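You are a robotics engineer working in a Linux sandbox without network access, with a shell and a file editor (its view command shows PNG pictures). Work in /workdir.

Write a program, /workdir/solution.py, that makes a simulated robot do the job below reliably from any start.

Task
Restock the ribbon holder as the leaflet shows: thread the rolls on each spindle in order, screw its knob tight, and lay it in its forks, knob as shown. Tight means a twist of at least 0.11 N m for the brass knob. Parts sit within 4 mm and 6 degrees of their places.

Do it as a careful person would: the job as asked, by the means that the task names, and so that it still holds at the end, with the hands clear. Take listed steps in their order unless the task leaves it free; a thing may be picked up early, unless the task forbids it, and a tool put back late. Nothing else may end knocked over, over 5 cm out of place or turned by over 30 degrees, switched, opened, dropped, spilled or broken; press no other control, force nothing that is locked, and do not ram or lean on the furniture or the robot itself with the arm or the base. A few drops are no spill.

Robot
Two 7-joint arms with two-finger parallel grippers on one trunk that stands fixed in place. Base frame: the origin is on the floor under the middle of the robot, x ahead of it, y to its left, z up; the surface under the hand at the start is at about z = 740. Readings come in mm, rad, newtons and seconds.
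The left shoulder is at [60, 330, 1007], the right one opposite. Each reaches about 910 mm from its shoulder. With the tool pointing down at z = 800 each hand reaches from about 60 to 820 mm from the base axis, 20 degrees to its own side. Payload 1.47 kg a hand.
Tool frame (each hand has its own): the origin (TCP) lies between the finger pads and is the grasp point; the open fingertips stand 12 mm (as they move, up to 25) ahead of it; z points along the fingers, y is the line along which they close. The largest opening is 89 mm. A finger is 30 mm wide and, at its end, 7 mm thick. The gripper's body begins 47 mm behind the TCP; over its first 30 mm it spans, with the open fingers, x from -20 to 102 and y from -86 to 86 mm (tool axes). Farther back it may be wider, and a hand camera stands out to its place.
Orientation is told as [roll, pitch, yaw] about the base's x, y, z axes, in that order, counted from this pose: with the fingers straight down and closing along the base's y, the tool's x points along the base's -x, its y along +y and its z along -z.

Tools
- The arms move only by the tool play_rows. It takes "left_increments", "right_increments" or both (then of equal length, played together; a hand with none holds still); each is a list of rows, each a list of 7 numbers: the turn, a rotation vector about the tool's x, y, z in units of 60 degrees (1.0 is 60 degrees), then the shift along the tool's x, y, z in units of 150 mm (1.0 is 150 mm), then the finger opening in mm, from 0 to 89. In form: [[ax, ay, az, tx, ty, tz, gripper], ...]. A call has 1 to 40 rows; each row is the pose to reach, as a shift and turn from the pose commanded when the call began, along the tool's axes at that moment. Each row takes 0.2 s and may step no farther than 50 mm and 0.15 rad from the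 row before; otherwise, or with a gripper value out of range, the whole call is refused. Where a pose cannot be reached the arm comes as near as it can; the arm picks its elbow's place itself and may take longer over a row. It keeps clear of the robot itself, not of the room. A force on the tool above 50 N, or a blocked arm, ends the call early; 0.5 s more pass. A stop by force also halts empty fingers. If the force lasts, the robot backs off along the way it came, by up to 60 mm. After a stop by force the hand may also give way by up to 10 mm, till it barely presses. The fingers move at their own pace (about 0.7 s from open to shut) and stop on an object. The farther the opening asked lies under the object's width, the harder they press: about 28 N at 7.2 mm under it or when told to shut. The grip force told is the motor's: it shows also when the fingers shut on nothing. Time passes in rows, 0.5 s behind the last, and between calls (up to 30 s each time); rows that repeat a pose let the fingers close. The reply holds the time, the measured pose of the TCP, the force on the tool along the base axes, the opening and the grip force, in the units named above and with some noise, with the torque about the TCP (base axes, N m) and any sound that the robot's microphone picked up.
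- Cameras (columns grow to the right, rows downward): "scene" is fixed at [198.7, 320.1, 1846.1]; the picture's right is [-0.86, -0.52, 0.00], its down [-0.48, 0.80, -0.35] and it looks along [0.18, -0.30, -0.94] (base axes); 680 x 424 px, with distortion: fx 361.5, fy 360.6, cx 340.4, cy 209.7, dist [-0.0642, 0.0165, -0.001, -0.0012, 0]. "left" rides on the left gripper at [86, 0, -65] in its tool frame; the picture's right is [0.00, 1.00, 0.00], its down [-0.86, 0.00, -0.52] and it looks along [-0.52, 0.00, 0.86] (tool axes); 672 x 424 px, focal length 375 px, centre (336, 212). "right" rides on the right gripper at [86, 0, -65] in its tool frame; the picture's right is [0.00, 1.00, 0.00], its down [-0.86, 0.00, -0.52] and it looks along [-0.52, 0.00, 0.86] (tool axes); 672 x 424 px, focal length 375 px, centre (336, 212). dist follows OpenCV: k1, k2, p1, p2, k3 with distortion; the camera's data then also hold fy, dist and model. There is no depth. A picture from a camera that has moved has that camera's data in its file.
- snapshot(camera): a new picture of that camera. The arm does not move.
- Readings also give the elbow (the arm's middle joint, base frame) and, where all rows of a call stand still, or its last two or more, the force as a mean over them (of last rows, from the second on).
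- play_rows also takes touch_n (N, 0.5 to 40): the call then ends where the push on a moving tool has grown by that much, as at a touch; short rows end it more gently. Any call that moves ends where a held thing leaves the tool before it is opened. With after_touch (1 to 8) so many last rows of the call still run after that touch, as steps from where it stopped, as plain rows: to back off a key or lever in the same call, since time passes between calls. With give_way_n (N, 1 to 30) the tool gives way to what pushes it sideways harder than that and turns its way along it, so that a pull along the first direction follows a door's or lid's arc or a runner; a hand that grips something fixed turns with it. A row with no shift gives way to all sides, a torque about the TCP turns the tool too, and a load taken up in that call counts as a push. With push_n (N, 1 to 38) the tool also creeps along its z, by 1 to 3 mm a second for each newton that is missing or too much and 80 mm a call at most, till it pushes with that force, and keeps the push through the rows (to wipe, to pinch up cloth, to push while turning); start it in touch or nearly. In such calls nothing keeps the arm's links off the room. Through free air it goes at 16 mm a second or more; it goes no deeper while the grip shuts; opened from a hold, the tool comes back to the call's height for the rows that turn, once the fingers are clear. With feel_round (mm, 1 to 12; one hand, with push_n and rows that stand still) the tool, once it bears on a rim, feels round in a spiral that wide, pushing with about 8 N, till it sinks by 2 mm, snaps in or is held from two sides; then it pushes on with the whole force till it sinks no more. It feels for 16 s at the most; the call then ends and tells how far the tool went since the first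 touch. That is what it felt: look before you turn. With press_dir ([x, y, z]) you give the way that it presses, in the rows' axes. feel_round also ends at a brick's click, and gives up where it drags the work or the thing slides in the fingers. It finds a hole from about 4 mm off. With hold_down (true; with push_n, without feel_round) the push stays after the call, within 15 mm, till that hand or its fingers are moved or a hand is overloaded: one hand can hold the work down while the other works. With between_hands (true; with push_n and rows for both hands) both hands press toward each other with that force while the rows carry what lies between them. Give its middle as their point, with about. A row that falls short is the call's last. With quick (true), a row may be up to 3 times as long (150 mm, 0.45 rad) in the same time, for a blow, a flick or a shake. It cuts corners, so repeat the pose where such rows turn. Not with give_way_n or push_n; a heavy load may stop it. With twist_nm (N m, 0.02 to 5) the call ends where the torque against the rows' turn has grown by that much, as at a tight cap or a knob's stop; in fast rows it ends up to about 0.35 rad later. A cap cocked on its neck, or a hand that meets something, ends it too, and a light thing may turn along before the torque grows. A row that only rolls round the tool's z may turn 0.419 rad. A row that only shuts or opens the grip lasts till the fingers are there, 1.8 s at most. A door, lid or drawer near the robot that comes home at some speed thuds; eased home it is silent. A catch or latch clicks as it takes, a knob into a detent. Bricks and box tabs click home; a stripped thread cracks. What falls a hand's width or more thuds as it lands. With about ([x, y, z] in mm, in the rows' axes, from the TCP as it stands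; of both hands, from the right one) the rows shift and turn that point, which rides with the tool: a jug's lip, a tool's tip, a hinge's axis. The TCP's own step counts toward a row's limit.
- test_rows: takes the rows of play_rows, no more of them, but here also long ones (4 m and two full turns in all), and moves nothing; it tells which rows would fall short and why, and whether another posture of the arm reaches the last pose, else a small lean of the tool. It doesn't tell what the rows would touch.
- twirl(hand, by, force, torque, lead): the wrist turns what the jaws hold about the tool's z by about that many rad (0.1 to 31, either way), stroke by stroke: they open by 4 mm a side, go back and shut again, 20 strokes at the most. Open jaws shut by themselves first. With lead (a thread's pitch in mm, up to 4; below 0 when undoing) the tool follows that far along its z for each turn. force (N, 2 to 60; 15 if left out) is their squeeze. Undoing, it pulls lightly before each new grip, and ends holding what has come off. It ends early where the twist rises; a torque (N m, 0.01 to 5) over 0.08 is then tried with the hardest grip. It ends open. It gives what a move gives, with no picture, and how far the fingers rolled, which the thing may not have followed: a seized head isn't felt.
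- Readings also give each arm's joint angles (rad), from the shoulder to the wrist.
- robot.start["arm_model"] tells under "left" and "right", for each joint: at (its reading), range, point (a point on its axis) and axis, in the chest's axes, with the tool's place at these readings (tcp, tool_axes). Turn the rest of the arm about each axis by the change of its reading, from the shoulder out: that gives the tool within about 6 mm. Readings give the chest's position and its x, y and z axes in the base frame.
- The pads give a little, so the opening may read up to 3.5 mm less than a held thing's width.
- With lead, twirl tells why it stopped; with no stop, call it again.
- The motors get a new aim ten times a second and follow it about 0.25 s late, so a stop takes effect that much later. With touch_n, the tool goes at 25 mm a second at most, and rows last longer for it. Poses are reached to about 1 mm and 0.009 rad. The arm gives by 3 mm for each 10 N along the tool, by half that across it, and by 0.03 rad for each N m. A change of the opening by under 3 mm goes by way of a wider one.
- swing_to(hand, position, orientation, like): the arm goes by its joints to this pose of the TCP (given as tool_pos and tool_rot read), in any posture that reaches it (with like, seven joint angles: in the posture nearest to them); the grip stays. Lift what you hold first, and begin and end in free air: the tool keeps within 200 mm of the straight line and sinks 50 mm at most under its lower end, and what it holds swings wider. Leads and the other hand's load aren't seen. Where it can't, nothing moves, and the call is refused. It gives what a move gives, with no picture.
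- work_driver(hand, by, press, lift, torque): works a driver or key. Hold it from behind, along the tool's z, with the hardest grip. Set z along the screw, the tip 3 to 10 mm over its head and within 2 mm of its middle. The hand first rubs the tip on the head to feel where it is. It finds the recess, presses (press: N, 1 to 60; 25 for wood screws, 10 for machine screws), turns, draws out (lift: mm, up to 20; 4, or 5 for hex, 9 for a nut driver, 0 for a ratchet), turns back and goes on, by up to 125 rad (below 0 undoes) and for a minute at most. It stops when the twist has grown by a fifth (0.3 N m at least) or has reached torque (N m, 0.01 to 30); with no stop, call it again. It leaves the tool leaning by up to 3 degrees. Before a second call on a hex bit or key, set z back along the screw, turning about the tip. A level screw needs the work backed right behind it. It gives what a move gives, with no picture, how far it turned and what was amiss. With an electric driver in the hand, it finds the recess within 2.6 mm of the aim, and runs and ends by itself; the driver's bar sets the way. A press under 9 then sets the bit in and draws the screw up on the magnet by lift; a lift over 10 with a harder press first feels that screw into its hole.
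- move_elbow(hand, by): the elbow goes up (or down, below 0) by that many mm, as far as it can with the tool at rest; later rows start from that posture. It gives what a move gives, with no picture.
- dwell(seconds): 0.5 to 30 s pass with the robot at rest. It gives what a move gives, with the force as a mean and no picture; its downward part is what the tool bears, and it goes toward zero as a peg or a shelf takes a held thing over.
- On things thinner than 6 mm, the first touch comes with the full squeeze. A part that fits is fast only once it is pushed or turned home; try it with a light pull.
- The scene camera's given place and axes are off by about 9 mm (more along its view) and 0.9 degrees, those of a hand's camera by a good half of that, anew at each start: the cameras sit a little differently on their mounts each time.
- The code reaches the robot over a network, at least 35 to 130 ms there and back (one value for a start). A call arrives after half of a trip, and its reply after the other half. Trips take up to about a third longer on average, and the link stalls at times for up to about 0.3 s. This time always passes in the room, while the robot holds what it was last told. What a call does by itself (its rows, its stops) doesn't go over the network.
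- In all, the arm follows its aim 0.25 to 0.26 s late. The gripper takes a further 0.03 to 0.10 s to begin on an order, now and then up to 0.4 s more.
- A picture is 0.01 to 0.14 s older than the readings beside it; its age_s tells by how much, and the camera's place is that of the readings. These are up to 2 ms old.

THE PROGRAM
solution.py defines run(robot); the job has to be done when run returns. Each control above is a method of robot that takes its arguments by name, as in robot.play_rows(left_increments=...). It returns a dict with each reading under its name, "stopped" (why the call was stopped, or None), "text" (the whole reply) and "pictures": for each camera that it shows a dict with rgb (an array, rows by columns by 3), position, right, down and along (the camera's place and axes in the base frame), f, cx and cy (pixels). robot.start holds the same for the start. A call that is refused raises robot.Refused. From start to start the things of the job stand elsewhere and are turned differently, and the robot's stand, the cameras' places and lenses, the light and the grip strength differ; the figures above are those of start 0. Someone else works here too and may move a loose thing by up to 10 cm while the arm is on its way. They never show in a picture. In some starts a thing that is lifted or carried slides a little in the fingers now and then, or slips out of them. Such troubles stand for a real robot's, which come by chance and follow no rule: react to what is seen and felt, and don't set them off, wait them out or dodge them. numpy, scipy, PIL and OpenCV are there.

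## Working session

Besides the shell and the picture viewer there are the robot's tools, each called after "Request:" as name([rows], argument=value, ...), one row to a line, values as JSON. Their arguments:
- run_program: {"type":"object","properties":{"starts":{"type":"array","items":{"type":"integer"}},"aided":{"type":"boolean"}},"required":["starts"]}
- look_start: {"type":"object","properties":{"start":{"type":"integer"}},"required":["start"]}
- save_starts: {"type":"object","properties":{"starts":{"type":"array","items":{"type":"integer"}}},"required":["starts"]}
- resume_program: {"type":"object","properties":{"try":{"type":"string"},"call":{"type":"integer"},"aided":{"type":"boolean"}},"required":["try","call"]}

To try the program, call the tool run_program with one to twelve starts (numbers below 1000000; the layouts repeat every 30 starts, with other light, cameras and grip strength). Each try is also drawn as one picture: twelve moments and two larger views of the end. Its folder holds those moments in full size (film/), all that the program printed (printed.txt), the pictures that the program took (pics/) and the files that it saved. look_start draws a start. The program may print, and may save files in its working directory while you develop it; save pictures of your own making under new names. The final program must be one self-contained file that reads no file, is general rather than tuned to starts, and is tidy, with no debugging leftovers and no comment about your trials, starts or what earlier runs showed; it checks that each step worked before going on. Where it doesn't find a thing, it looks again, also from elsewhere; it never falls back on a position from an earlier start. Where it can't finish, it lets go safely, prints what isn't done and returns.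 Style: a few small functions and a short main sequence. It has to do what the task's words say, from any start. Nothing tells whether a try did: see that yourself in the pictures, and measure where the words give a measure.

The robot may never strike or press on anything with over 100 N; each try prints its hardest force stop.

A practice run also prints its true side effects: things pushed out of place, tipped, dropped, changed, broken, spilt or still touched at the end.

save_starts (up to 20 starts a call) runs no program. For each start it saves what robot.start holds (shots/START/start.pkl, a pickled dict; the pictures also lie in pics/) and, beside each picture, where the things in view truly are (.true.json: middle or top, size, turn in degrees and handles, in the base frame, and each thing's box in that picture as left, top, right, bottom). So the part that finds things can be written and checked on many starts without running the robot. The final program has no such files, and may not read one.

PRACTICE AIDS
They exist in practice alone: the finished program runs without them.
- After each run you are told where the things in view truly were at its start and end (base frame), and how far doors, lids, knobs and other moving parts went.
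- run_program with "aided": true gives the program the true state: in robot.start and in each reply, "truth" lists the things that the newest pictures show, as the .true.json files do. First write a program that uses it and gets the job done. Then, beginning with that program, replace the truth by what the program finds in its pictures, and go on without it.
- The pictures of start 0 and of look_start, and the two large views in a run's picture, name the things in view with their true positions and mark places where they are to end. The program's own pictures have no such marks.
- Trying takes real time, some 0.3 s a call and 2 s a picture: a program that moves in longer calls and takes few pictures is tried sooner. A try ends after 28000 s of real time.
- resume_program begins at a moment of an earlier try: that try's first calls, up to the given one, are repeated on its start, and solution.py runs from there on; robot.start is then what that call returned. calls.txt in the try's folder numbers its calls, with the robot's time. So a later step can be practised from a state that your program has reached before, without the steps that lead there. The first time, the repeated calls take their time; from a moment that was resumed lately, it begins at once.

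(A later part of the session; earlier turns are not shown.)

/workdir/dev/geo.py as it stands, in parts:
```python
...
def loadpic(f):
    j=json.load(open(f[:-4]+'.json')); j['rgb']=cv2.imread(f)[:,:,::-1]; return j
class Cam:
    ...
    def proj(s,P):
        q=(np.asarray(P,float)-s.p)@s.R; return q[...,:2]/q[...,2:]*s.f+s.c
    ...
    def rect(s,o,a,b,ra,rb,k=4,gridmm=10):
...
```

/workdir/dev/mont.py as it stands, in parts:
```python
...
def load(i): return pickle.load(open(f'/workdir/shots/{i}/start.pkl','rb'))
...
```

View /workdir/dev/m.png

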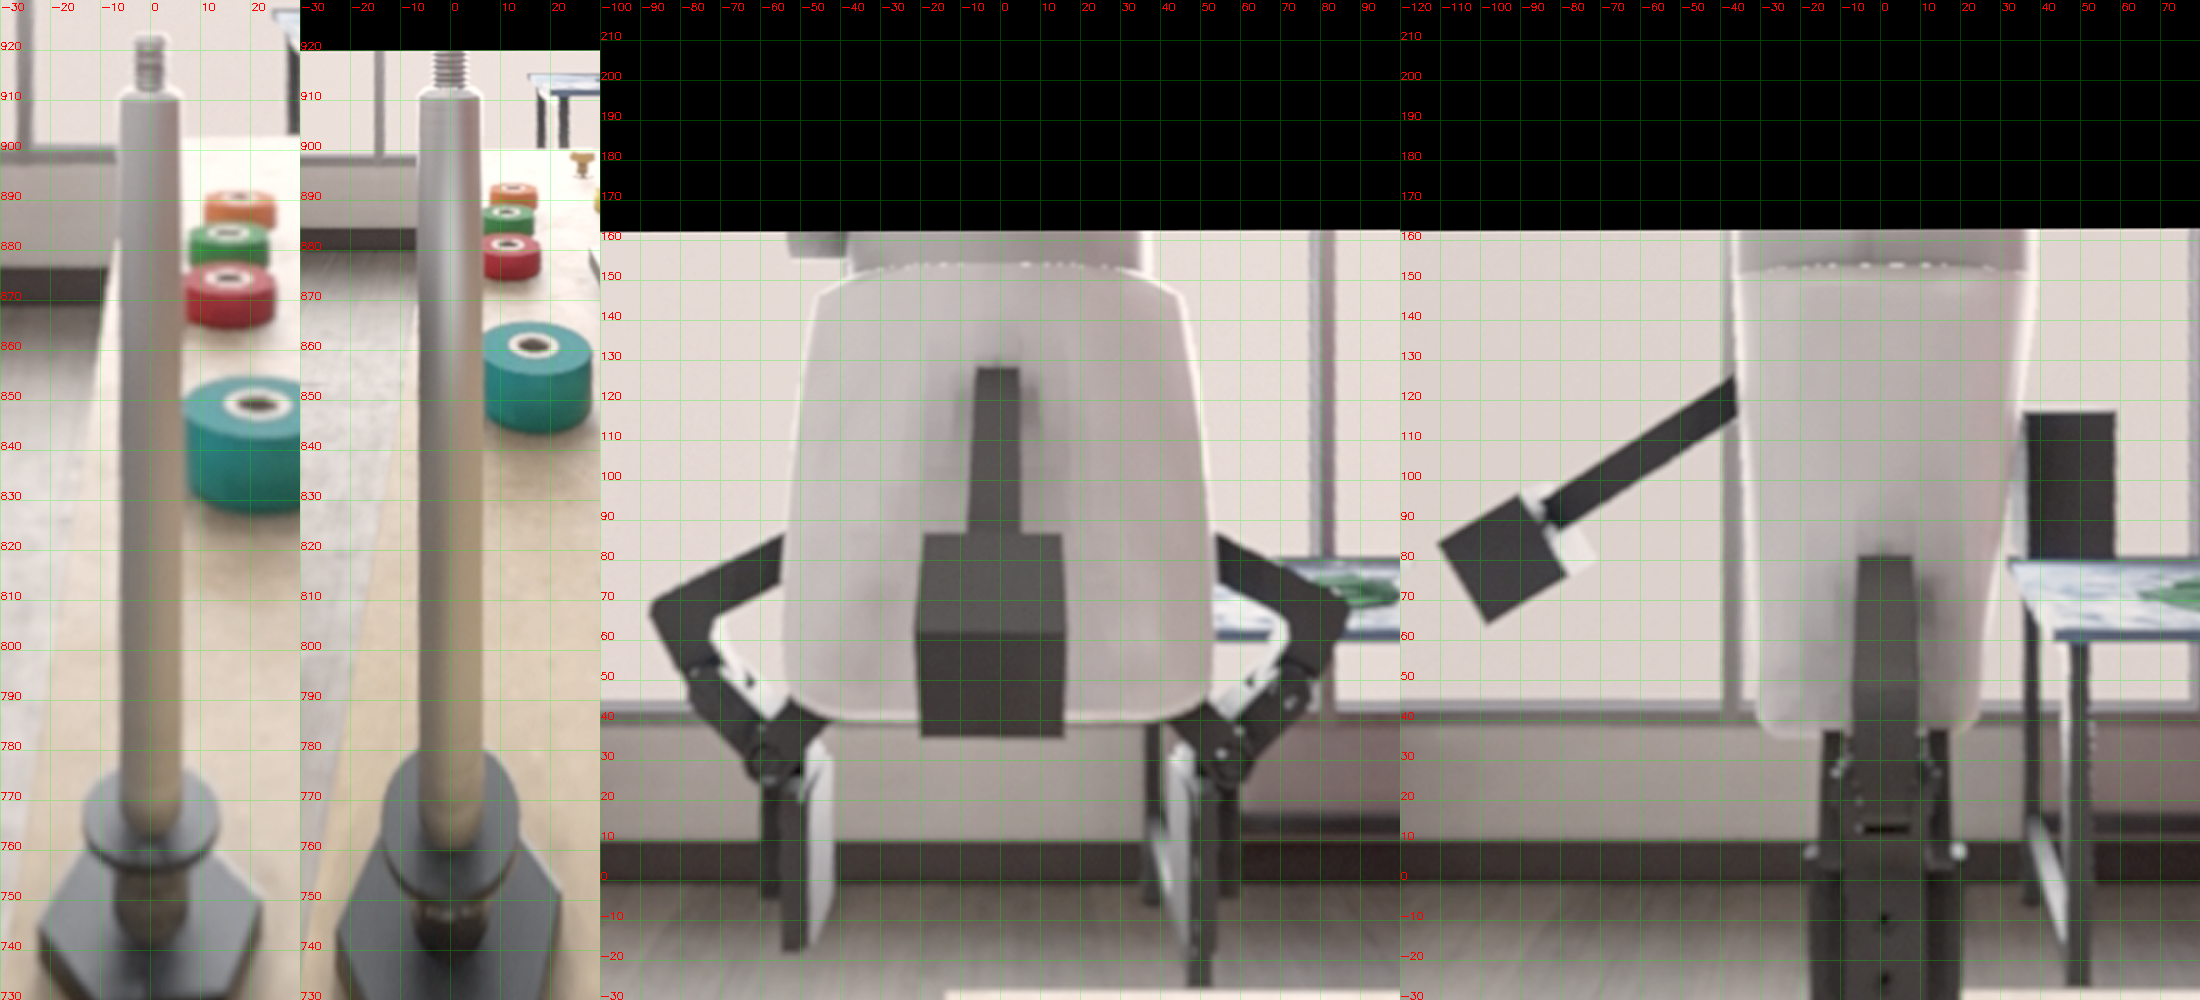

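```bash
cd /workdir/dev; cat > m2.py <<'E'
from geo import *
X=pickle.load(open('cal3.pkl','rb'))
cr=lambda n:Cam(loadpic('/workdir/runs/005_start3/pics/'+n+'_right.png'),X['right'])
cl=lambda n:Cam(loadpic('/workdir/runs/004_start3/pics/'+n+'_left.png'),X['left'])
def tri(obs):
    s=least_squares(lambda P:np.concatenate([c.proj(P)-uv for c,uv in obs]),[600,0,750]); return s.x.round(1),abs(s.fun).max().round(1)
if __name__=='__main__':
    ims=[]
    for c in [cr('032'),cr('037'),cl('008'),cl('003')]:
        im=cv2.resize(c.im[:,:,::-1],None,fx=3,fy=3,interpolation=cv2.INTER_CUBIC); im=(255*(im/255)**.6).astype(np.uint8); ims.append(im)
    a=[cl('010').rect([0,0,756],[1,0,0],[0,1,0],(510,630),(-90,190),3.5),cl('008').rect([0,0,756],[1,0,0],[0,1,0],(510,630),(-90,190),3.5),cl('008').rect([0,0,746],[1,0,0],[0,1,0],(630,790),(-90,190),3.5),cl('003').rect([0,0,746],[1,0,0],[0,1,0],(630,790),(-90,190),3.5)]
    cv2.imwrite('m.png',np.hstack(a))
E
python3 m2.py
```

```text
(no output)
```

View /workdir/dev/m.png

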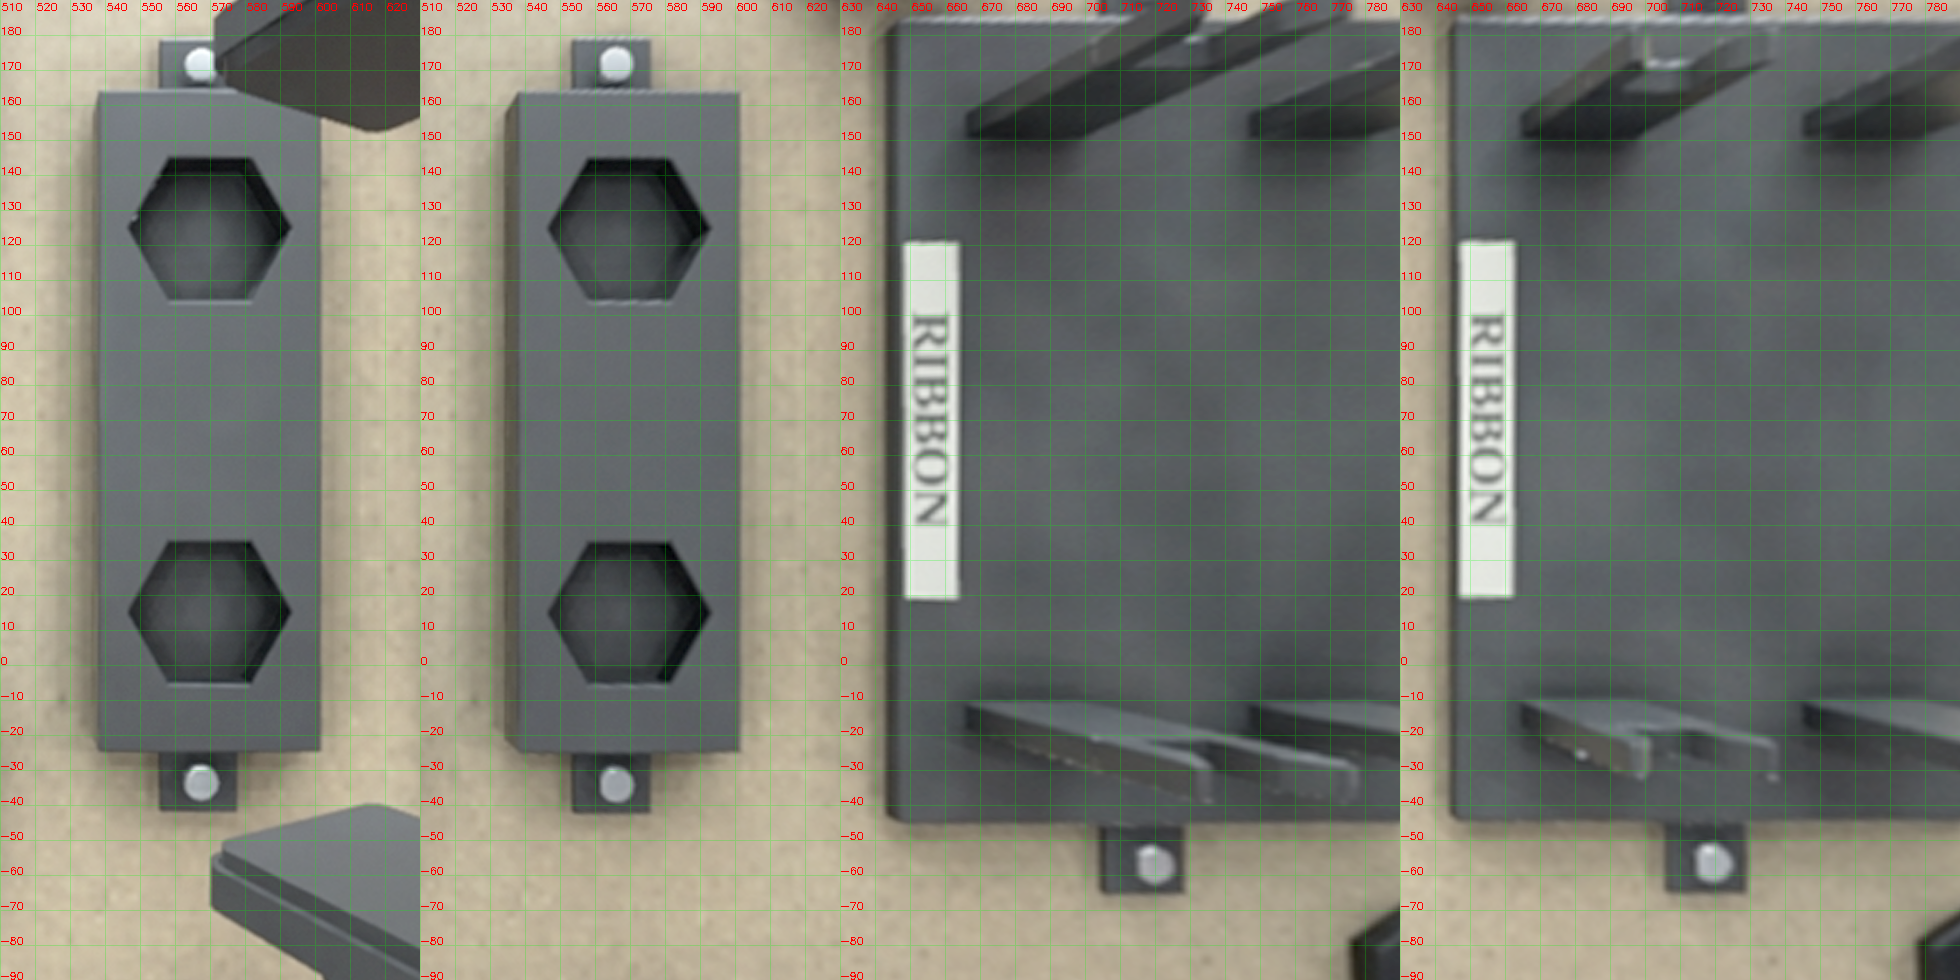

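```bash
cd /workdir/dev; cat > m3.py <<'E'
from m2 import *
a=[cr('037').rect([0,-17,0],[1,0,0],[0,0,1],(635,805),(730,890),4.5),cr('035').rect([0,-17,0],[1,0,0],[0,0,1],(635,805),(730,890),4.5),
cr('027').rect([577,-119,0],np.array([180,-138,0])/np.hypot(180,138)*0+np.array([.877,-.48,0]),[0,0,1],(-25,25),(720,800),9)]
cv2.imwrite('m.png',np.hstack(a))
print(cr('027').p)
E
python3 m3.py
```

```text
[ 441.43595417 -361.7869375   924.79083937]
```

View /workdir/dev/m.png

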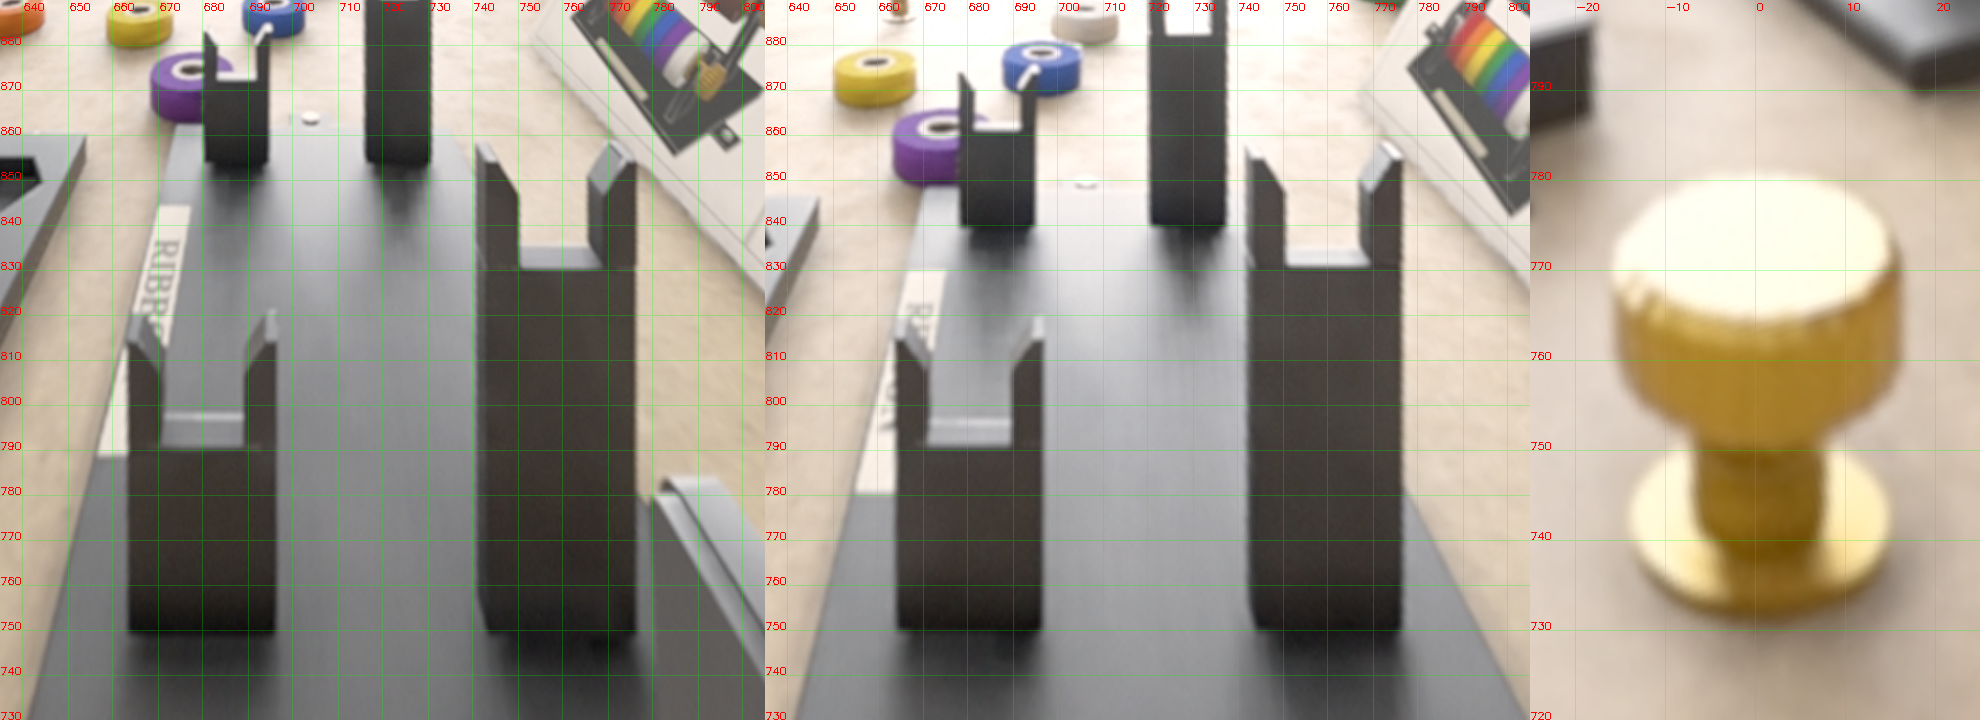

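```bash
cd /workdir; cat > dev/base.py <<'E'
import numpy as np, pickle, time
from scipy.spatial.transform import Rotation as Rot
R0=np.diag([-1.,1,-1]); Z=np.array([0,0,1.])
def tool(head,tilt=0,roll=0):
    "head: direction of camera, deg; tilt>0: camera side goes up"
    return Rot.from_euler('ZYX',[head-180,tilt,roll],degrees=True).as_matrix()@R0
class D:
    def __init__(s,robot):
        s.r=robot; s.st=robot.start; s.g={h:s.st[h+'_finger_gap'] if s.st[h+'_finger_force']<3 else 0 for h in ('left','right')}; s.shots=[]
        s.g={h:min(89,v) for h,v in s.g.items()}
    def pose(s,h): return np.array(s.st[h+'_tool_pos']), Rot.from_euler('xyz',s.st[h+'_tool_rot']).as_matrix()@R0
    def show(s,h,tag='',tgt=None):
        st=s.st; p,R=s.pose(h); e=''
        if tgt: e=f'err {(p-tgt[0]).round(1)} {(Rot.from_matrix(R@tgt[1].T).as_rotvec()*1000).round(0)}'
        print(tag,'t',st['t'],h[0],st[h+'_tool_pos'],e,'F',st[h+'_force'],'T',st[h+'_wrist_torque'],'gap',st[h+'_finger_gap'],st[h+'_finger_force'],'stop',st['stopped'])
        for l in st['text'].split('\n'):
            if not l.startswith(('t:','left_','right_','chest','left joints','right joints')): print('    >',l)
    def go(s,h,p=None,R=None,g=None,step=40,tag='',hold=1,quiet=False,**kw):
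        p0,Ra=s.pose(h)
        if p is None: p=p0
        if R is None: R=Ra
        p=np.array(p,float)
        if g is not None: s.g[h]=g
        d=Ra.T@(p-p0); w=Rot.from_matrix(Ra.T@R).as_rotvec()
        n=min(int(max(np.linalg.norm(d)/step,np.linalg.norm(w)/.13))+1,40-hold)
        rows=[[*(w*k/n/np.radians(60)),*(d*k/n/150),s.g[h]] for k in range(1,n+1)]
        s.st=s.r.play_rows(**{h+'_increments':rows+[rows[-1]]*hold},**kw)
        if not quiet or s.st['stopped']: s.show(h,tag,(p,R))
        return s.st
    def grip(s,h,g,tag='grip'):
        s.g[h]=g; s.st=s.r.play_rows(**{h+'_increments':[[0,0,0,0,0,0,g]]*2}); s.show(h,tag)
    def call(s,h,name,**kw):
        s.st=getattr(s.r,name)(**kw); s.show(h,name)
    def snap(s,c):
        r=s.r.snapshot(camera=c); s.shots.append(dict(cam=c,pic=r['pictures'][c],st={k:v for k,v in s.st.items() if k not in('pictures','truth')},truth=r.get('truth')))
        pickle.dump(s.shots,open('shots.pkl','wb')); return r
    def truth(s,c,name,near=None):
        r=s.snap(c); T=r['truth']
        if isinstance(T,dict): T=sum([v['things'] if isinstance(v,dict) else v for v in T.values() if isinstance(v,(list,dict))],[])
        for t in T:
            if name in t['name'] and (near is None or np.linalg.norm(np.array(t['centre'][:2])-near[:2])<45): print('   TRUE',{k:v for k,v in t.items() if k not in('box','size')})
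E
cat > dev/t2.py <<'E'
def run(robot):
    d=D(robot); t0=time.time()
    d.go('left',[400,400,1100],tool(-90))
    d.go('right',[400,-300,1100],tool(90))
    R=tool(38,0); P=np.array([439,-226,1000.])
    d.go('right',P,R,g=40)
    for k in range(3): d.go('right',P,R,tag='again')
    for dx in ([.5,0,0],[1,0,0],[1,.5,0],[0,0,0],[-2,0,0],[0,0,0]):
        d.go('right',P+dx,R,tag=f'small {dx}')
    d.call('right','dwell',seconds=2)
    d.go('right',[439,-226,905],R,step=15); d.go('right',[439,-226,905],R)
    d.grip('right',0); d.truth('right','spindle')
    d.go('right',[439,-226,950],R,step=15); d.call('right','dwell',seconds=2); d.truth('right','spindle')
    R=tool(30,0)
    d.go('right',[570,15,935],R); d.go('right',[570,15,925],R);d.go('right',[570,15,925],R); d.truth('right','spindle')
    d.go('right',[570,15,904],R,touch_n=3,step=2); d.truth('right','spindle')
    print('real',time.time()-t0)
E
cat dev/base.py dev/t2.py > solution.py
```

```text
(no output)
```

Request:
run_program(starts=[3], aided=true)

```text
start 3: the program ran to its end; ended at 35 s after 26 calls; force stops 0; side effects: ribbon rod1 is still touched; picture: runs/006_start3/film.png
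truly, at the start (base frame, mm): silver spindle middle [801.0, -91.0, 831.0], turned 124.0 degrees; narrow ribbon roll middle [475.0, 154.0, 750.0], turned -78.0 degrees; narrow ribbon roll middle [492.0, 336.0, 750.0], turned -84.0 degrees; narrow ribbon roll middle [598.0, 321.0, 750.0], turned 102.0 degrees; narrow ribbon roll middle [480.0, 245.0, 750.0], turned -103.0 degrees; narrow ribbon roll middle [701.0, 338.0, 750.0], turned 60.0 degrees; narrow ribbon roll middle [649.0, 224.0, 750.0], turned -75.0 degrees; narrow ribbon roll middle [735.0, 439.0, 750.0], turned -84.0 degrees; silver spindle middle [439.0, -226.0, 831.0], turned -82.0 degrees; wide ribbon roll middle [665.0, -322.0, 754.0], turned -150.0 degrees; wide ribbon roll middle [476.0, -27.0, 754.0], turned 39.0 degrees; wide ribbon roll middle [524.0, -373.0, 754.0], turned -81.0 degrees; wide ribbon roll middle [537.0, -236.0, 754.0], turned 5.0 degrees; wide ribbon roll middle [734.0, -210.0, 754.0], turned 146.0 degrees; brass knob middle [588.0, 480.0, 756.0], turned -16.0 degrees; brass knob middle [577.0, -119.0, 756.0], turned -174.0 degrees
truly, at the end (base frame, mm): silver spindle middle [801.0, -91.0, 831.0], turned 124.0 degrees; narrow ribbon roll middle [475.0, 154.0, 750.0], turned -78.0 degrees; narrow ribbon roll middle [492.0, 336.0, 750.0], turned -84.0 degrees; narrow ribbon roll middle [598.0, 321.0, 750.0], turned 102.0 degrees; narrow ribbon roll middle [480.0, 245.0, 750.0], turned -103.0 degrees; narrow ribbon roll middle [701.0, 338.0, 750.0], turned 60.0 degrees; narrow ribbon roll middle [649.0, 224.0, 750.0], turned -75.0 degrees; narrow ribbon roll middle [735.0, 439.0, 750.0], turned -84.0 degrees; silver spindle middle [571.0, 14.0, 846.0], turned -91.0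 degrees; wide ribbon roll middle [665.0, -322.0, 754.0], turned -150.0 degrees; wide ribbon roll middle [476.0, -27.0, 754.0], turned 39.0 degrees; wide ribbon roll middle [524.0, -373.0, 754.0], turned -81.0 degrees; wide ribbon roll middle [537.0, -236.0, 754.0], turned 5.0 degrees; wide ribbon roll middle [734.0, -210.0, 754.0], turned 146.0 degrees; brass knob middle [588.0, 480.0, 756.0], turned -16.0 degrees; brass knob middle [577.0, -119.0, 756.0], turned -174.0 degrees
0.0, -0.02] gap 40.3 0.0 stop None
 t 22.6 r [440.3, -226.2, 904.6] err [ 1.3 -0.2 -0.4] [-2. -1. -4.] F [0.5, -0.4, 0.0] T [-0.01, 0.03, 0.0] gap 40.3 0.1 stop None
 t 23.6 r [438.7, -225.4, 904.7] err [-0.3  0.6 -0.3] [-2. -1.  5.] F [0.1, 0.1, -0.9] T [-0.01, -0.01, 0.02] gap 40.3 0.0 stop None
grip t 25.0 r [438.7, -225.4, 904.6]  F [-0.3, 0.1, -0.2] T [0.03, 0.02, -0.02] gap 13.4 20.5 stop None
   TRUE {'name': 'silver spindle', 'centre': [801.0, -91.0, 831.0], 'yaw': 124.0, 'tilt': 0, 'foot_top_z': [740.0, 923.0]}
   TRUE {'name': 'silver spindle', 'centre': [439.0, -226.0, 832.0], 'yaw': -82.0, 'tilt': 0, 'foot_top_z': [740.0, 923.0]}
 t 26.6 r [438.3, -225.7, 950.3] err [-0.7  0.3  0.3] [ 6. -0. -2.] F [-0.7, -0.7, -2.2] T [0.02, 0.03, 0.01] gap 13.4 20.0 stop None
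dwell t 29.2 r [438.3, -225.8, 950.1]  F [0.0, 0.4, -0.8] T [0.04, -0.02, 0.02] gap 13.4 19.5 stop None
   TRUE {'name': 'silver spindle', 'centre': [801.0, -91.0, 831.0], 'yaw': 124.0, 'tilt': 0, 'foot_top_z': [740.0, 923.0]}
   TRUE {'name': 'silver spindle', 'centre': [438.0, -226.0, 877.0], 'yaw': -83.0, 'tilt': 0, 'foot_top_z': [785.0, 969.0]}
 t 31.5 r [568.8, 17.5, 933.4] err [-1.2  2.5 -1.6] [-4.  2.  5.] F [-0.3, 0.5, -1.8] T [-0.01, -0.03, 0.02] gap 13.4 20.2 stop None
 t 32.5 r [570.2, 14.2, 927.1] err [ 0.2 -0.8  2.1] [-0. -4. -5.] F [0.3, 0.3, -1.8] T [-0.01, 0.01, 0.03] gap 13.4 19.9 stop None
 t 33.5 r [570.7, 13.8, 924.3] err [ 0.7 -1.2 -0.7] [-4.  2.  4.] F [-0.2, 0.3, -0.9] T [0.01, -0.05, 0.05] gap 13.4 19.9 stop None
   TRUE {'name': 'silver spindle', 'centre': [801.0, -91.0, 831.0], 'yaw': 124.0, 'tilt': 0, 'foot_top_z': [740.0, 923.0]}
   TRUE {'name': 'silver spindle', 'centre': [570.0, 14.0, 851.0], 'yaw': -90.0, 'tilt': 0, 'foot_top_z': [760.0, 943.0]}
 t 35.3 r [571.1, 13.9, 919.6] err [ 1.1 -1.1 15.6] [-4.  2.  5.] F [-0.7, 0.2, 0.8] T [0.05, -0.01, 0.01] gap 13.4 19.8 stop stopped in row 6 (right hand): the force on the tool changed by as much as was asked; the commanded pose now lies on the row's line, as far along as the tool got
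    > stopped in row 6 (right hand): the force on the tool changed by as much as was asked; the commanded pose now lies on the row's line, as far along as the tool got
   TRUE {'name': 'silver spindle', 'centre': [801.0, -91.0, 831.0], 'yaw': 124.0, 'tilt': 0, 'foot_top_z': [740.0, 923.0]}
   TRUE {'name': 'silver spindle', 'centre': [571.0, 14.0, 846.0], 'yaw': -91.0, 'tilt': 0, 'foot_top_z': [755.0, 938.0]}
real 35.81438851356506
```

```bash
cd /workdir; cat $(ls -d runs/* | tail -1)/printed.txt
```

```text
 t 3.4 l [399.1, 399.7, 1100.2] err [-0.9 -0.3  0.2] [ 2. -4. -2.] F [0.2, 0.4, -1.0] T [-0.01, 0.01, -0.02] gap 88.8 0.0 stop None
 t 6.8 r [399.4, -301.3, 1100.4] err [-0.6 -1.3  0.4] [ 0. -2.  1.] F [-0.5, 0.4, 0.0] T [0.01, 0.02, 0.03] gap 89.0 0.1 stop None
 t 9.0 r [438.5, -224.4, 998.1] err [-0.5  1.6 -1.9] [-3.  4. -4.] F [0.3, -0.8, 0.0] T [-0.01, 0.01, 0.0] gap 40.3 0.1 stop None
again t 9.9 r [440.1, -226.6, 1000.7] err [ 1.1 -0.6  0.7] [ 0. -5.  6.] F [0.1, -0.2, 0.1] T [0.01, 0.0, 0.02] gap 40.3 0.0 stop None
again t 10.9 r [439.7, -225.4, 1000.7] err [0.7 0.6 0.7] [ 7. -1. -4.] F [0.2, 0.1, -0.4] T [0.01, 0.02, 0.02] gap 40.3 0.1 stop None
again t 11.9 r [438.6, -225.9, 999.8] err [-0.4  0.1 -0.2] [-3.  4. -4.] F [-0.8, 0.6, 0.2] T [0.04, 0.0, -0.04] gap 40.3 0.0 stop None
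small [0.5, 0, 0] t 12.9 r [438.5, -225.8, 1000.5] err [-1.   0.2  0.5] [-0. -3.  3.] F [-0.5, 0.5, 0.6] T [-0.02, 0.02, -0.01] gap 40.3 0.0 stop None
small [1, 0, 0] t 13.9 r [439.8, -226.6, 1000.0] err [-0.2 -0.6  0. ] [-2. -1.  3.] F [-0.7, 0.0, -0.7] T [0.03, -0.02, 0.0] gap 40.3 0.1 stop None
small [1, 0.5, 0] t 14.9 r [440.4, -225.0, 1000.1] err [0.4 0.5 0.1] [-2. -1. -6.] F [0.1, -0.7, 0.6] T [0.0, -0.01, -0.03] gap 40.3 0.0 stop None
small [0, 0, 0] t 15.9 r [438.7, -226.3, 1000.1] err [-0.3 -0.3  0.1] [7. 3. 3.] F [-0.7, -0.1, 0.2] T [0.0, -0.02, -0.02] gap 40.3 0.2 stop None
small [-2, 0, 0] t 16.9 r [437.6, -226.6, 1000.1] err [ 0.6 -0.6  0.1] [-2. -1.  3.] F [0.1, 0.4, 0.5] T [0.03, 0.0, -0.01] gap 40.3 0.0 stop None
small [0, 0, 0] t 17.8 r [438.6, -225.9, 999.7] err [-0.4  0.1 -0.3] [-4.  5. -4.] F [-0.6, 0.0, 0.3] T [-0.03, -0.02, -0.01] gap 40.3 0.1 stop None
dwell t 20.4 r [438.6, -225.8, 999.8]  F [0.1, -0.3, 0.4] T [-0.04, 0.0, -0.02] gap 40.3 0.0 stop None
 t 22.6 r [440.3, -226.2, 904.6] err [ 1.3 -0.2 -0.4] [-2. -1. -4.] F [0.5, -0.4, 0.0] T [-0.01, 0.03, 0.0] gap 40.3 0.1 stop None
 t 23.6 r [438.7, -225.4, 904.7] err [-0.3  0.6 -0.3] [-2. -1.  5.] F [0.1, 0.1, -0.9] T [-0.01, -0.01, 0.02] gap 40.3 0.0 stop None
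grip t 25.0 r [438.7, -225.4, 904.6]  F [-0.3, 0.1, -0.2] T [0.03, 0.02, -0.02] gap 13.4 20.5 stop None
   TRUE {'name': 'silver spindle', 'centre': [801.0, -91.0, 831.0], 'yaw': 124.0, 'tilt': 0, 'foot_top_z': [740.0, 923.0]}
   TRUE {'name': 'silver spindle', 'centre': [439.0, -226.0, 832.0], 'yaw': -82.0, 'tilt': 0, 'foot_top_z': [740.0, 923.0]}
 t 26.6 r [438.3, -225.7, 950.3] err [-0.7  0.3  0.3] [ 6. -0. -2.] F [-0.7, -0.7, -2.2] T [0.02, 0.03, 0.01] gap 13.4 20.0 stop None
dwell t 29.2 r [438.3, -225.8, 950.1]  F [0.0, 0.4, -0.8] T [0.04, -0.02, 0.02] gap 13.4 19.5 stop None
   TRUE {'name': 'silver spindle', 'centre': [801.0, -91.0, 831.0], 'yaw': 124.0, 'tilt': 0, 'foot_top_z': [740.0, 923.0]}
   TRUE {'name': 'silver spindle', 'centre': [438.0, -226.0, 877.0], 'yaw': -83.0, 'tilt': 0, 'foot_top_z': [785.0, 969.0]}
 t 31.5 r [568.8, 17.5, 933.4] err [-1.2  2.5 -1.6] [-4.  2.  5.] F [-0.3, 0.5, -1.8] T [-0.01, -0.03, 0.02] gap 13.4 20.2 stop None
 t 32.5 r [570.2, 14.2, 927.1] err [ 0.2 -0.8  2.1] [-0. -4. -5.] F [0.3, 0.3, -1.8] T [-0.01, 0.01, 0.03] gap 13.4 19.9 stop None
 t 33.5 r [570.7, 13.8, 924.3] err [ 0.7 -1.2 -0.7] [-4.  2.  4.] F [-0.2, 0.3, -0.9] T [0.01, -0.05, 0.05] gap 13.4 19.9 stop None
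   TRUE {'name': 'silver spindle', 'centre': [801.0, -91.0, 831.0], 'yaw': 124.0, 'tilt': 0, 'foot_top_z': [740.0, 923.0]}
   TRUE {'name': 'silver spindle', 'centre': [570.0, 14.0, 851.0], 'yaw': -90.0, 'tilt': 0, 'foot_top_z': [760.0, 943.0]}
 t 35.3 r [571.1, 13.9, 919.6] err [ 1.1 -1.1 15.6] [-4.  2.  5.] F [-0.7, 0.2, 0.8] T [0.05, -0.01, 0.01] gap 13.4 19.8 stop stopped in row 6 (right hand): the force on the tool changed by as much as was asked; the commanded pose now lies on the row's line, as far along as the tool got
    > stopped in row 6 (right hand): the force on the tool changed by as much as was asked; the commanded pose now lies on the row's line, as far along as the tool got
   TRUE {'name': 'silver spindle', 'centre': [801.0, -91.0, 831.0], 'yaw': 124.0, 'tilt': 0, 'foot_top_z': [740.0, 923.0]}
   TRUE {'name': 'silver spindle', 'centre': [571.0, 14.0, 846.0], 'yaw': -91.0, 'tilt': 0, 'foot_top_z': [755.0, 938.0]}
real 35.81438851356506
```

```bash
cd /workdir; python3 - <<'E'
s=open('dev/base.py').read()
s=s.replace("        s.g={h:min(89,v) for h,v in s.g.items()}\n","        s.g={h:min(89,v) for h,v in s.g.items()}; s.cmd={h:s.pose(h) for h in s.g}; s.log=[]\n")
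s=s.replace("        p0,Ra=s.pose(h)\n","        p0,Ra=s.cmd[h]\n")
s=s.replace("        if not quiet or","        s.cmd[h]=s.pose(h) if s.st['stopped'] or 'push_n' in kw else (p,R)\n        s.log.append((h,p,R,s.pose(h),s.st[h+'_joint angles'])); pickle.dump(s.log,open('log.pkl','wb'))\n        if not quiet or")
s=s.replace("s.st=getattr(s.r,name)(**kw); s.show(h,name)","s.st=getattr(s.r,name)(**kw); s.show(h,name)\n        if name!='dwell': s.cmd[h]=s.pose(h)")
s=s.replace("print(tag,'t',st['t'],h[0],st[h+'_tool_pos'],e,'F',st[h+'_force'],'T',st[h+'_wrist_torque'],'gap',st[h+'_finger_gap'],st[h+'_finger_force'],'stop',st['stopped'])","print(tag,'t',st['t'],h[0],st[h+'_tool_pos'],e,'F',st[h+'_force'],'gap',st[h+'_finger_gap'],st[h+'_finger_force'])")
s=s.replace("print('    >',l)","print('    >',l[:230])")
open('dev/base.py','w').write(s)
E
cat > dev/t3.py <<'E'
def run(robot):
    d=D(robot); t0=time.time()
    d.go('left',[400,400,1100],tool(-90))
    d.go('right',[400,-300,1100],tool(90))
    R=tool(38,20); P=np.array([500,-150,1100.])
    d.go('right',P,R,g=40)
    for k in range(2): d.go('right',P,R,tag='again')
    for dx in ([0,0,-10],[0,0,-20],[0,0,-30],[1,0,-40],[1,1,-50],[0,0,-60],[0,0,-62],[0.5,0,-62],[0.5,0.5,-62],[0,0,-62],[0,0,-50],[0,0,-40],[0,0,-60],[0,0,-100]):
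        d.go('right',P+dx,R,tag=f'small {dx}')
    for k in range(4):
        d.go('right',P+[0,0,-100],tool(38+.2*k,20),tag='yaw')
    print('real',time.time()-t0)
E
cat dev/base.py dev/t3.py > solution.py
```

```text
(no output)
```

Request:
run_program(starts=[3], aided=true)

```text
start 3: the program ran to its end; ended at 29 s after 23 calls; force stops 0; side effects: none; picture: runs/007_start3/film.png
truly, at the start (base frame, mm): silver spindle middle [801.0, -91.0, 831.0], turned 124.0 degrees; narrow ribbon roll middle [475.0, 154.0, 750.0], turned -78.0 degrees; narrow ribbon roll middle [492.0, 336.0, 750.0], turned -84.0 degrees; narrow ribbon roll middle [598.0, 321.0, 750.0], turned 102.0 degrees; narrow ribbon roll middle [480.0, 245.0, 750.0], turned -103.0 degrees; narrow ribbon roll middle [701.0, 338.0, 750.0], turned 60.0 degrees; narrow ribbon roll middle [649.0, 224.0, 750.0], turned -75.0 degrees; narrow ribbon roll middle [735.0, 439.0, 750.0], turned -84.0 degrees; silver spindle middle [439.0, -226.0, 831.0], turned -82.0 degrees; wide ribbon roll middle [665.0, -322.0, 754.0], turned -150.0 degrees; wide ribbon roll middle [476.0, -27.0, 754.0], turned 39.0 degrees; wide ribbon roll middle [524.0, -373.0, 754.0], turned -81.0 degrees; wide ribbon roll middle [537.0, -236.0, 754.0], turned 5.0 degrees; wide ribbon roll middle [734.0, -210.0, 754.0], turned 146.0 degrees; brass knob middle [588.0, 480.0, 756.0], turned -16.0 degrees; brass knob middle [577.0, -119.0, 756.0], turned -174.0 degrees
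truly, at the end (base frame, mm): silver spindle middle [801.0, -91.0, 831.0], turned 124.0 degrees; narrow ribbon roll middle [475.0, 154.0, 750.0], turned -78.0 degrees; narrow ribbon roll middle [492.0, 336.0, 750.0], turned -84.0 degrees; narrow ribbon roll middle [598.0, 321.0, 750.0], turned 102.0 degrees; narrow ribbon roll middle [480.0, 245.0, 750.0], turned -103.0 degrees; narrow ribbon roll middle [701.0, 338.0, 750.0], turned 60.0 degrees; narrow ribbon roll middle [649.0, 224.0, 750.0], turned -75.0 degrees; narrow ribbon roll middle [735.0, 439.0, 750.0], turned -84.0 degrees; silver spindle middle [439.0, -226.0, 831.0], turned -82.0 degrees; wide ribbon roll middle [665.0, -322.0, 754.0], turned -150.0 degrees; wide ribbon roll middle [476.0, -27.0, 754.0], turned 39.0 degrees; wide ribbon roll middle [524.0, -373.0, 754.0], turned -81.0 degrees; wide ribbon roll middle [537.0, -236.0, 754.0], turned 5.0 degrees; wide ribbon roll middle [734.0, -210.0, 754.0], turned 146.0 degrees; brass knob middle [588.0, 480.0, 756.0], turned -16.0 degrees; brass knob middle [577.0, -119.0, 756.0], turned -174.0 degrees
[399.6, -300.8, 1100.7] err [-0.4 -0.8  0.7] [-2.  0. -5.] F [0.0, 0.4, 1.1] gap 89.0 0.0
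 t 9.2 r [499.7, -148.8, 1098.6] err [-0.3  1.2 -1.4] [-2.  1.  3.] F [1.2, 0.4, 0.6] gap 40.4 0.1
again t 10.2 r [499.6, -148.8, 1098.3] err [-0.4  1.2 -1.7] [-4. -1.  4.] F [-0.9, 0.1, -0.4] gap 40.4 0.0
again t 11.2 r [499.7, -148.7, 1098.3] err [-0.3  1.3 -1.7] [-4. -1.  4.] F [0.6, 1.0, 0.4] gap 40.4 0.1
small [0, 0, -10] t 12.1 r [500.2, -149.5, 1089.8] err [ 0.2  0.5 -0.2] [-3. -2.  4.] F [0.4, 0.2, 0.9] gap 40.4 0.1
small [0, 0, -20] t 13.1 r [499.5, -149.6, 1079.6] err [-0.5  0.4 -0.4] [-3. -2.  4.] F [0.1, -0.8, 0.3] gap 40.4 0.1
small [0, 0, -30] t 14.1 r [499.7, -149.7, 1070.6] err [-0.3  0.3  0.6] [-3. -0.  4.] F [-0.2, 0.9, -0.2] gap 40.4 0.1
small [1, 0, -40] t 15.1 r [499.6, -149.3, 1060.6] err [-1.4  0.7  0.6] [-3. -0.  4.] F [0.8, -0.7, 0.5] gap 40.4 0.0
small [1, 1, -50] t 16.1 r [499.8, -149.3, 1050.4] err [-1.2 -0.3  0.4] [-3. -0.  4.] F [-0.7, -0.2, 0.4] gap 40.4 0.1
small [0, 0, -60] t 17.1 r [499.3, -150.4, 1040.4] err [-0.7 -0.4  0.4] [-3. -0.  4.] F [0.2, -0.1, -0.5] gap 40.4 0.0
small [0, 0, -62] t 18.1 r [499.3, -150.3, 1038.5] err [-0.7 -0.3  0.5] [-3. -0.  4.] F [0.4, 0.1, 0.4] gap 40.4 0.0
small [0.5, 0, -62] t 19.1 r [500.4, -150.8, 1038.5] err [-0.1 -0.8  0.5] [-2. -2.  4.] F [0.5, -0.6, -1.3] gap 40.4 0.0
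small [0.5, 0.5, -62] t 20.1 r [500.1, -149.9, 1038.5] err [-0.4 -0.4  0.5] [-3. -0.  4.] F [0.4, 0.1, -0.3] gap 40.4 0.0
small [0, 0, -62] t 21.0 r [500.2, -150.0, 1038.5] err [0.2 0.  0.5] [-3. -0.  4.] F [-0.8, -0.1, 0.3] gap 40.4 0.0
small [0, 0, -50] t 22.0 r [500.5, -150.1, 1050.4] err [ 0.5 -0.1  0.4] [-2. -2.  4.] F [0.2, 0.1, 0.7] gap 40.4 0.1
small [0, 0, -40] t 23.0 r [500.0, -150.2, 1059.9] err [ 0.  -0.2 -0.1] [-2. -2.  4.] F [0.9, -0.4, 0.3] gap 40.4 0.0
small [0, 0, -60] t 24.0 r [500.4, -151.3, 1041.3] err [ 0.4 -1.3  1.3] [-3. -0.  2.] F [0.8, -0.6, 0.5] gap 40.4 0.0
small [0, 0, -100] t 25.2 r [500.7, -150.9, 1000.9] err [ 0.7 -0.9  0.9] [-3. -0.  4.] F [0.6, 0.8, 0.3] gap 40.4 0.0
yaw t 26.2 r [500.7, -150.8, 1001.2] err [ 0.7 -0.8  1.2] [-3. -2.  4.] F [1.0, -0.5, 0.6] gap 40.4 0.1
yaw t 27.1 r [500.7, -150.8, 1001.1] err [ 0.7 -0.8  1.1] [-4. -1.  1.] F [-0.3, 0.5, -0.1] gap 40.4 0.1
yaw t 28.1 r [500.7, -150.7, 1001.1] err [ 0.7 -0.7  1.1] [-4. -1. -3.] F [-1.0, 0.4, -0.4] gap 40.4 0.0
yaw t 29.1 r [500.0, -150.7, 1001.1] err [ 0.  -0.7  1.1] [-3. -2.  3.] F [-0.1, 0.3, 0.5] gap 40.4 0.1
real 22.137702703475952
```

```bash
cd /workdir; R=$(ls -d runs/* | tail -1); head -9 $R/printed.txt; cat > dev/kin.py <<'E'
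import numpy as np,pickle
from scipy.spatial.transform import Rotation as Rot
def fk(m,q):
    R=np.eye(3);t=np.zeros(3);ax=[];pt=[]
    for a,p,dq in zip(m['axis'],m['point'],np.array(q)-m['at']):
        a=np.array(a)/np.linalg.norm(a);p=np.array(p); ax.append(R@a);pt.append(R@p+t)
        Q=Rot.from_rotvec(a*dq).as_matrix(); t=t+R@(p-Q@p); R=R@Q
    return R@m['tcp']+t+[0,0,1007],R@np.array(m['tool_axes']).T,np.array(ax),np.array(pt)+[0,0,1007]
E
python3 - $R <<'E'
import sys; sys.path.insert(0,'dev')
from kin import *
np.set_printoptions(suppress=True,linewidth=200)
m=pickle.load(open('shots/3/start.pkl','rb'))['arm_model']
q0=None
for h,p,R,(pm,Rm),q in pickle.load(open(sys.argv[1]+'/log.pkl','rb'))[1:]:
    a,b,_,_=fk(m[h],q)
    print((pm-p).round(1),(Rot.from_matrix(Rm@R.T).as_rotvec()*1e3).round(),'fk-meas',(a-pm).round(1),(Rot.from_matrix(b@Rm.T).as_rotvec()*1e3).round(),'dq',None if q0 is None else ((np.array(q)-q0)*1e3).round()); q0=np.array(q)
E
```

```text
 t 3.4 l [399.4, 400.1, 1099.5] err [-0.6  0.1 -0.5] [-4.  3. -4.] F [0.1, 0.4, -1.0] gap 88.8 0.0
 t 6.8 r [399.6, -300.8, 1100.7] err [-0.4 -0.8  0.7] [-2.  0. -5.] F [0.0, 0.4, 1.1] gap 89.0 0.0
 t 9.2 r [499.7, -148.8, 1098.6] err [-0.3  1.2 -1.4] [-2.  1.  3.] F [1.2, 0.4, 0.6] gap 40.4 0.1
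again t 10.2 r [499.6, -148.8, 1098.3] err [-0.4  1.2 -1.7] [-4. -1.  4.] F [-0.9, 0.1, -0.4] gap 40.4 0.0
again t 11.2 r [499.7, -148.7, 1098.3] err [-0.3  1.3 -1.7] [-4. -1.  4.] F [0.6, 1.0, 0.4] gap 40.4 0.1
small [0, 0, -10] t 12.1 r [500.2, -149.5, 1089.8] err [ 0.2  0.5 -0.2] [-3. -2.  4.] F [0.4, 0.2, 0.9] gap 40.4 0.1
small [0, 0, -20] t 13.1 r [499.5, -149.6, 1079.6] err [-0.5  0.4 -0.4] [-3. -2.  4.] F [0.1, -0.8, 0.3] gap 40.4 0.1
small [0, 0, -30] t 14.1 r [499.7, -149.7, 1070.6] err [-0.3  0.3  0.6] [-3. -0.  4.] F [-0.2, 0.9, -0.2] gap 40.4 0.1
small [1, 0, -40] t 15.1 r [499.6, -149.3, 1060.6] err [-1.4  0.7  0.6] [-3. -0.  4.] F [0.8, -0.7, 0.5] gap 40.4 0.0
[-0.4 -0.8  0.7] [-2.  0. -5.] fk-meas [-0.1 -0.3  0.1] [ 1. -1. -1.] dq None
[-0.3  1.2 -1.4] [-2.  1.  3.] fk-meas [-0.4  0.7 -0.8] [-2. -0.  0.] dq [ -36.  271.  138.  -26.  248. -534.  934.]
[-0.4  1.2 -1.7] [-4. -1.  4.] fk-meas [-0.3  0.7  0.2] [ 2. -1.  1.] dq [ 0. -2.  0.  1.  0. -2. -2.]
[-0.3  1.3 -1.7] [-4. -1.  4.] fk-meas [-0.2  0.6  0.7] [ 2. -2.  1.] dq [ 0.  0.  0. -1.  0.  0.  0.]
[ 0.2  0.5 -0.2] [-3. -2.  4.] fk-meas [ 0.2 -0.9 -0.4] [-1.  2. -3.] dq [ -4.   2.  -4.  24.   0. -23.  -3.]
[-0.5  0.4 -0.4] [-3. -2.  4.] fk-meas [-0.4  0.7  0.2] [-0.  1.  1.] dq [ -1.  -2.   2.  30.   0. -29.  -2.]
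[-0.3  0.3  0.6] [-3. -0.  4.] fk-meas [-0.2  0.7 -0.5] [ 0. -1.  0.] dq [ -2.   4.  -2.  24.   2. -27.  -3.]
[-1.4  0.7  0.6] [-3. -0.  4.] fk-meas [ 0.  -0.5 -0.2] [ 0. -0. -1.] dq [ -4.   3.  -1.  25.   2. -27.  -4.]
[-1.2 -0.3  0.4] [-3. -0.  4.] fk-meas [ 0.2 -0.1  0.4] [ 1. -1. -2.] dq [ -1.   5.  -2.  24.   3. -30.  -3.]
[-0.7 -0.4  0.4] [-3. -0.  4.] fk-meas [-0.5  0.2 -0.2] [1. 0. 0.] dq [ -2.   2.  -2.  28.   2. -28.  -6.]
[-0.7 -0.3  0.5] [-3. -0.  4.] fk-meas [-0.4  0.5 -0.6] [ 0. -0.  0.] dq [ 0.  2.  0.  5.  0. -7.  0.]
[-0.1 -0.8  0.5] [-2. -2.  4.] fk-meas [0.4 0.2 0.5] [-0. -1.  1.] dq [ 0.  3. -3. -5.  2.  0. -5.]
[-0.4 -0.4  0.5] [-3. -0.  4.] fk-meas [-0.4  0.5 -0.3] [ 0. -0. -0.] dq [0. 0. 3. 2. 0. 0. 4.]
[0.2 0.  0.5] [-3. -0.  4.] fk-meas [-0.5  0.6 -0.3] [ 0. -0. -0.] dq [0. 0. 0. 0. 0. 0. 0.]
[ 0.5 -0.1  0.4] [-2. -2.  4.] fk-meas [-0.1 -0.4  0.6] [ 0. -0. -2.] dq [ -4.  -7.   5. -30.  -2.  35.   3.]
[ 0.  -0.2 -0.1] [-2. -2.  4.] fk-meas [ 0.6 -0.3  0.1] [-1. -1. -1.] dq [ -1.  -3.   4. -23.  -2.  26.   2.]
[ 0.4 -1.3  1.3] [-3. -0.  2.] fk-meas [ 0.1 -0.3 -0.4] [ 1.  1. -1.] dq [ -4.   9.  -5.  46.   7. -52.  -9.]
[ 0.7 -0.9  0.9] [-3. -0.  4.] fk-meas [0.1 0.1 0.3] [ 0. -1. -0.] dq [  -2.   34.   -9.   87.   19. -119.  -24.]
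[ 0.7 -0.8  1.2] [-3. -2.  4.] fk-meas [0.1 0.  0.4] [1. 0. 0.] dq [ 0. -1.  0.  0.  0.  0.  0.]
[ 0.7 -0.8  1.1] [-4. -1.  1.] fk-meas [0.1 0.  0.5] [ 2. -1.  0.] dq [0. 0. 0. 0. 0. 0. 0.]
[ 0.7 -0.7  1.1] [-4. -1. -3.] fk-meas [ 0.1 -0.1  0.5] [ 2. -1.  0.] dq [0. 0. 0. 0. 0. 0. 0.]
[ 0.  -0.7  1.1] [-3. -2.  3.] fk-meas [0.1 0.1 0.3] [ 1.  0. -1.] dq [ 2. -2. -2.  2.  2.  0. -9.]
```

```bash
cd /workdir; cat > dev/t4.py <<'E'
def run(robot):
    d=D(robot); t0=time.time(); h='right'
    d.go('left',[400,400,1100],tool(-90),quiet=1)
    d.go(h,[400,-300,1100],tool(90),quiet=1)
    R=tool(38,0)
    d.go(h,[439,-226,1000],R,g=40,quiet=1)
    d.go(h,[439,-226,905],R,step=15)
    d.grip(h,0); d.grip(h,0)
    d.go(h,[439,-226,950],R,step=15,quiet=1)
    for dx,dy,da in [(0,0,0),(1.5,0,0),(0,1.5,0),(-1,-1,2),(0,0,4)]:
        R=tool(30+da,0); P=np.array([570+dx,15+dy,0])
        print('---',dx,dy,da)
        d.go(h,P+935*Z,R,quiet=1); d.go(h,P+924*Z,R,quiet=1)
        d.go(h,P+904*Z,R,touch_n=3,step=2)
        if d.pose(h)[0][2]>914: d.go(h,hold=1,push_n=8,feel_round=4)
        d.truth(h,'spindle',P)
        d.go(h,d.pose(h)[0]+20*Z,step=10,quiet=1)
    print('real',time.time()-t0)
E
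sed -i 's/if p is None: p=p0/if p is None: p=p0.copy()/' dev/base.py
cat dev/base.py dev/t4.py > solution.py
```

```text
(no output)
```

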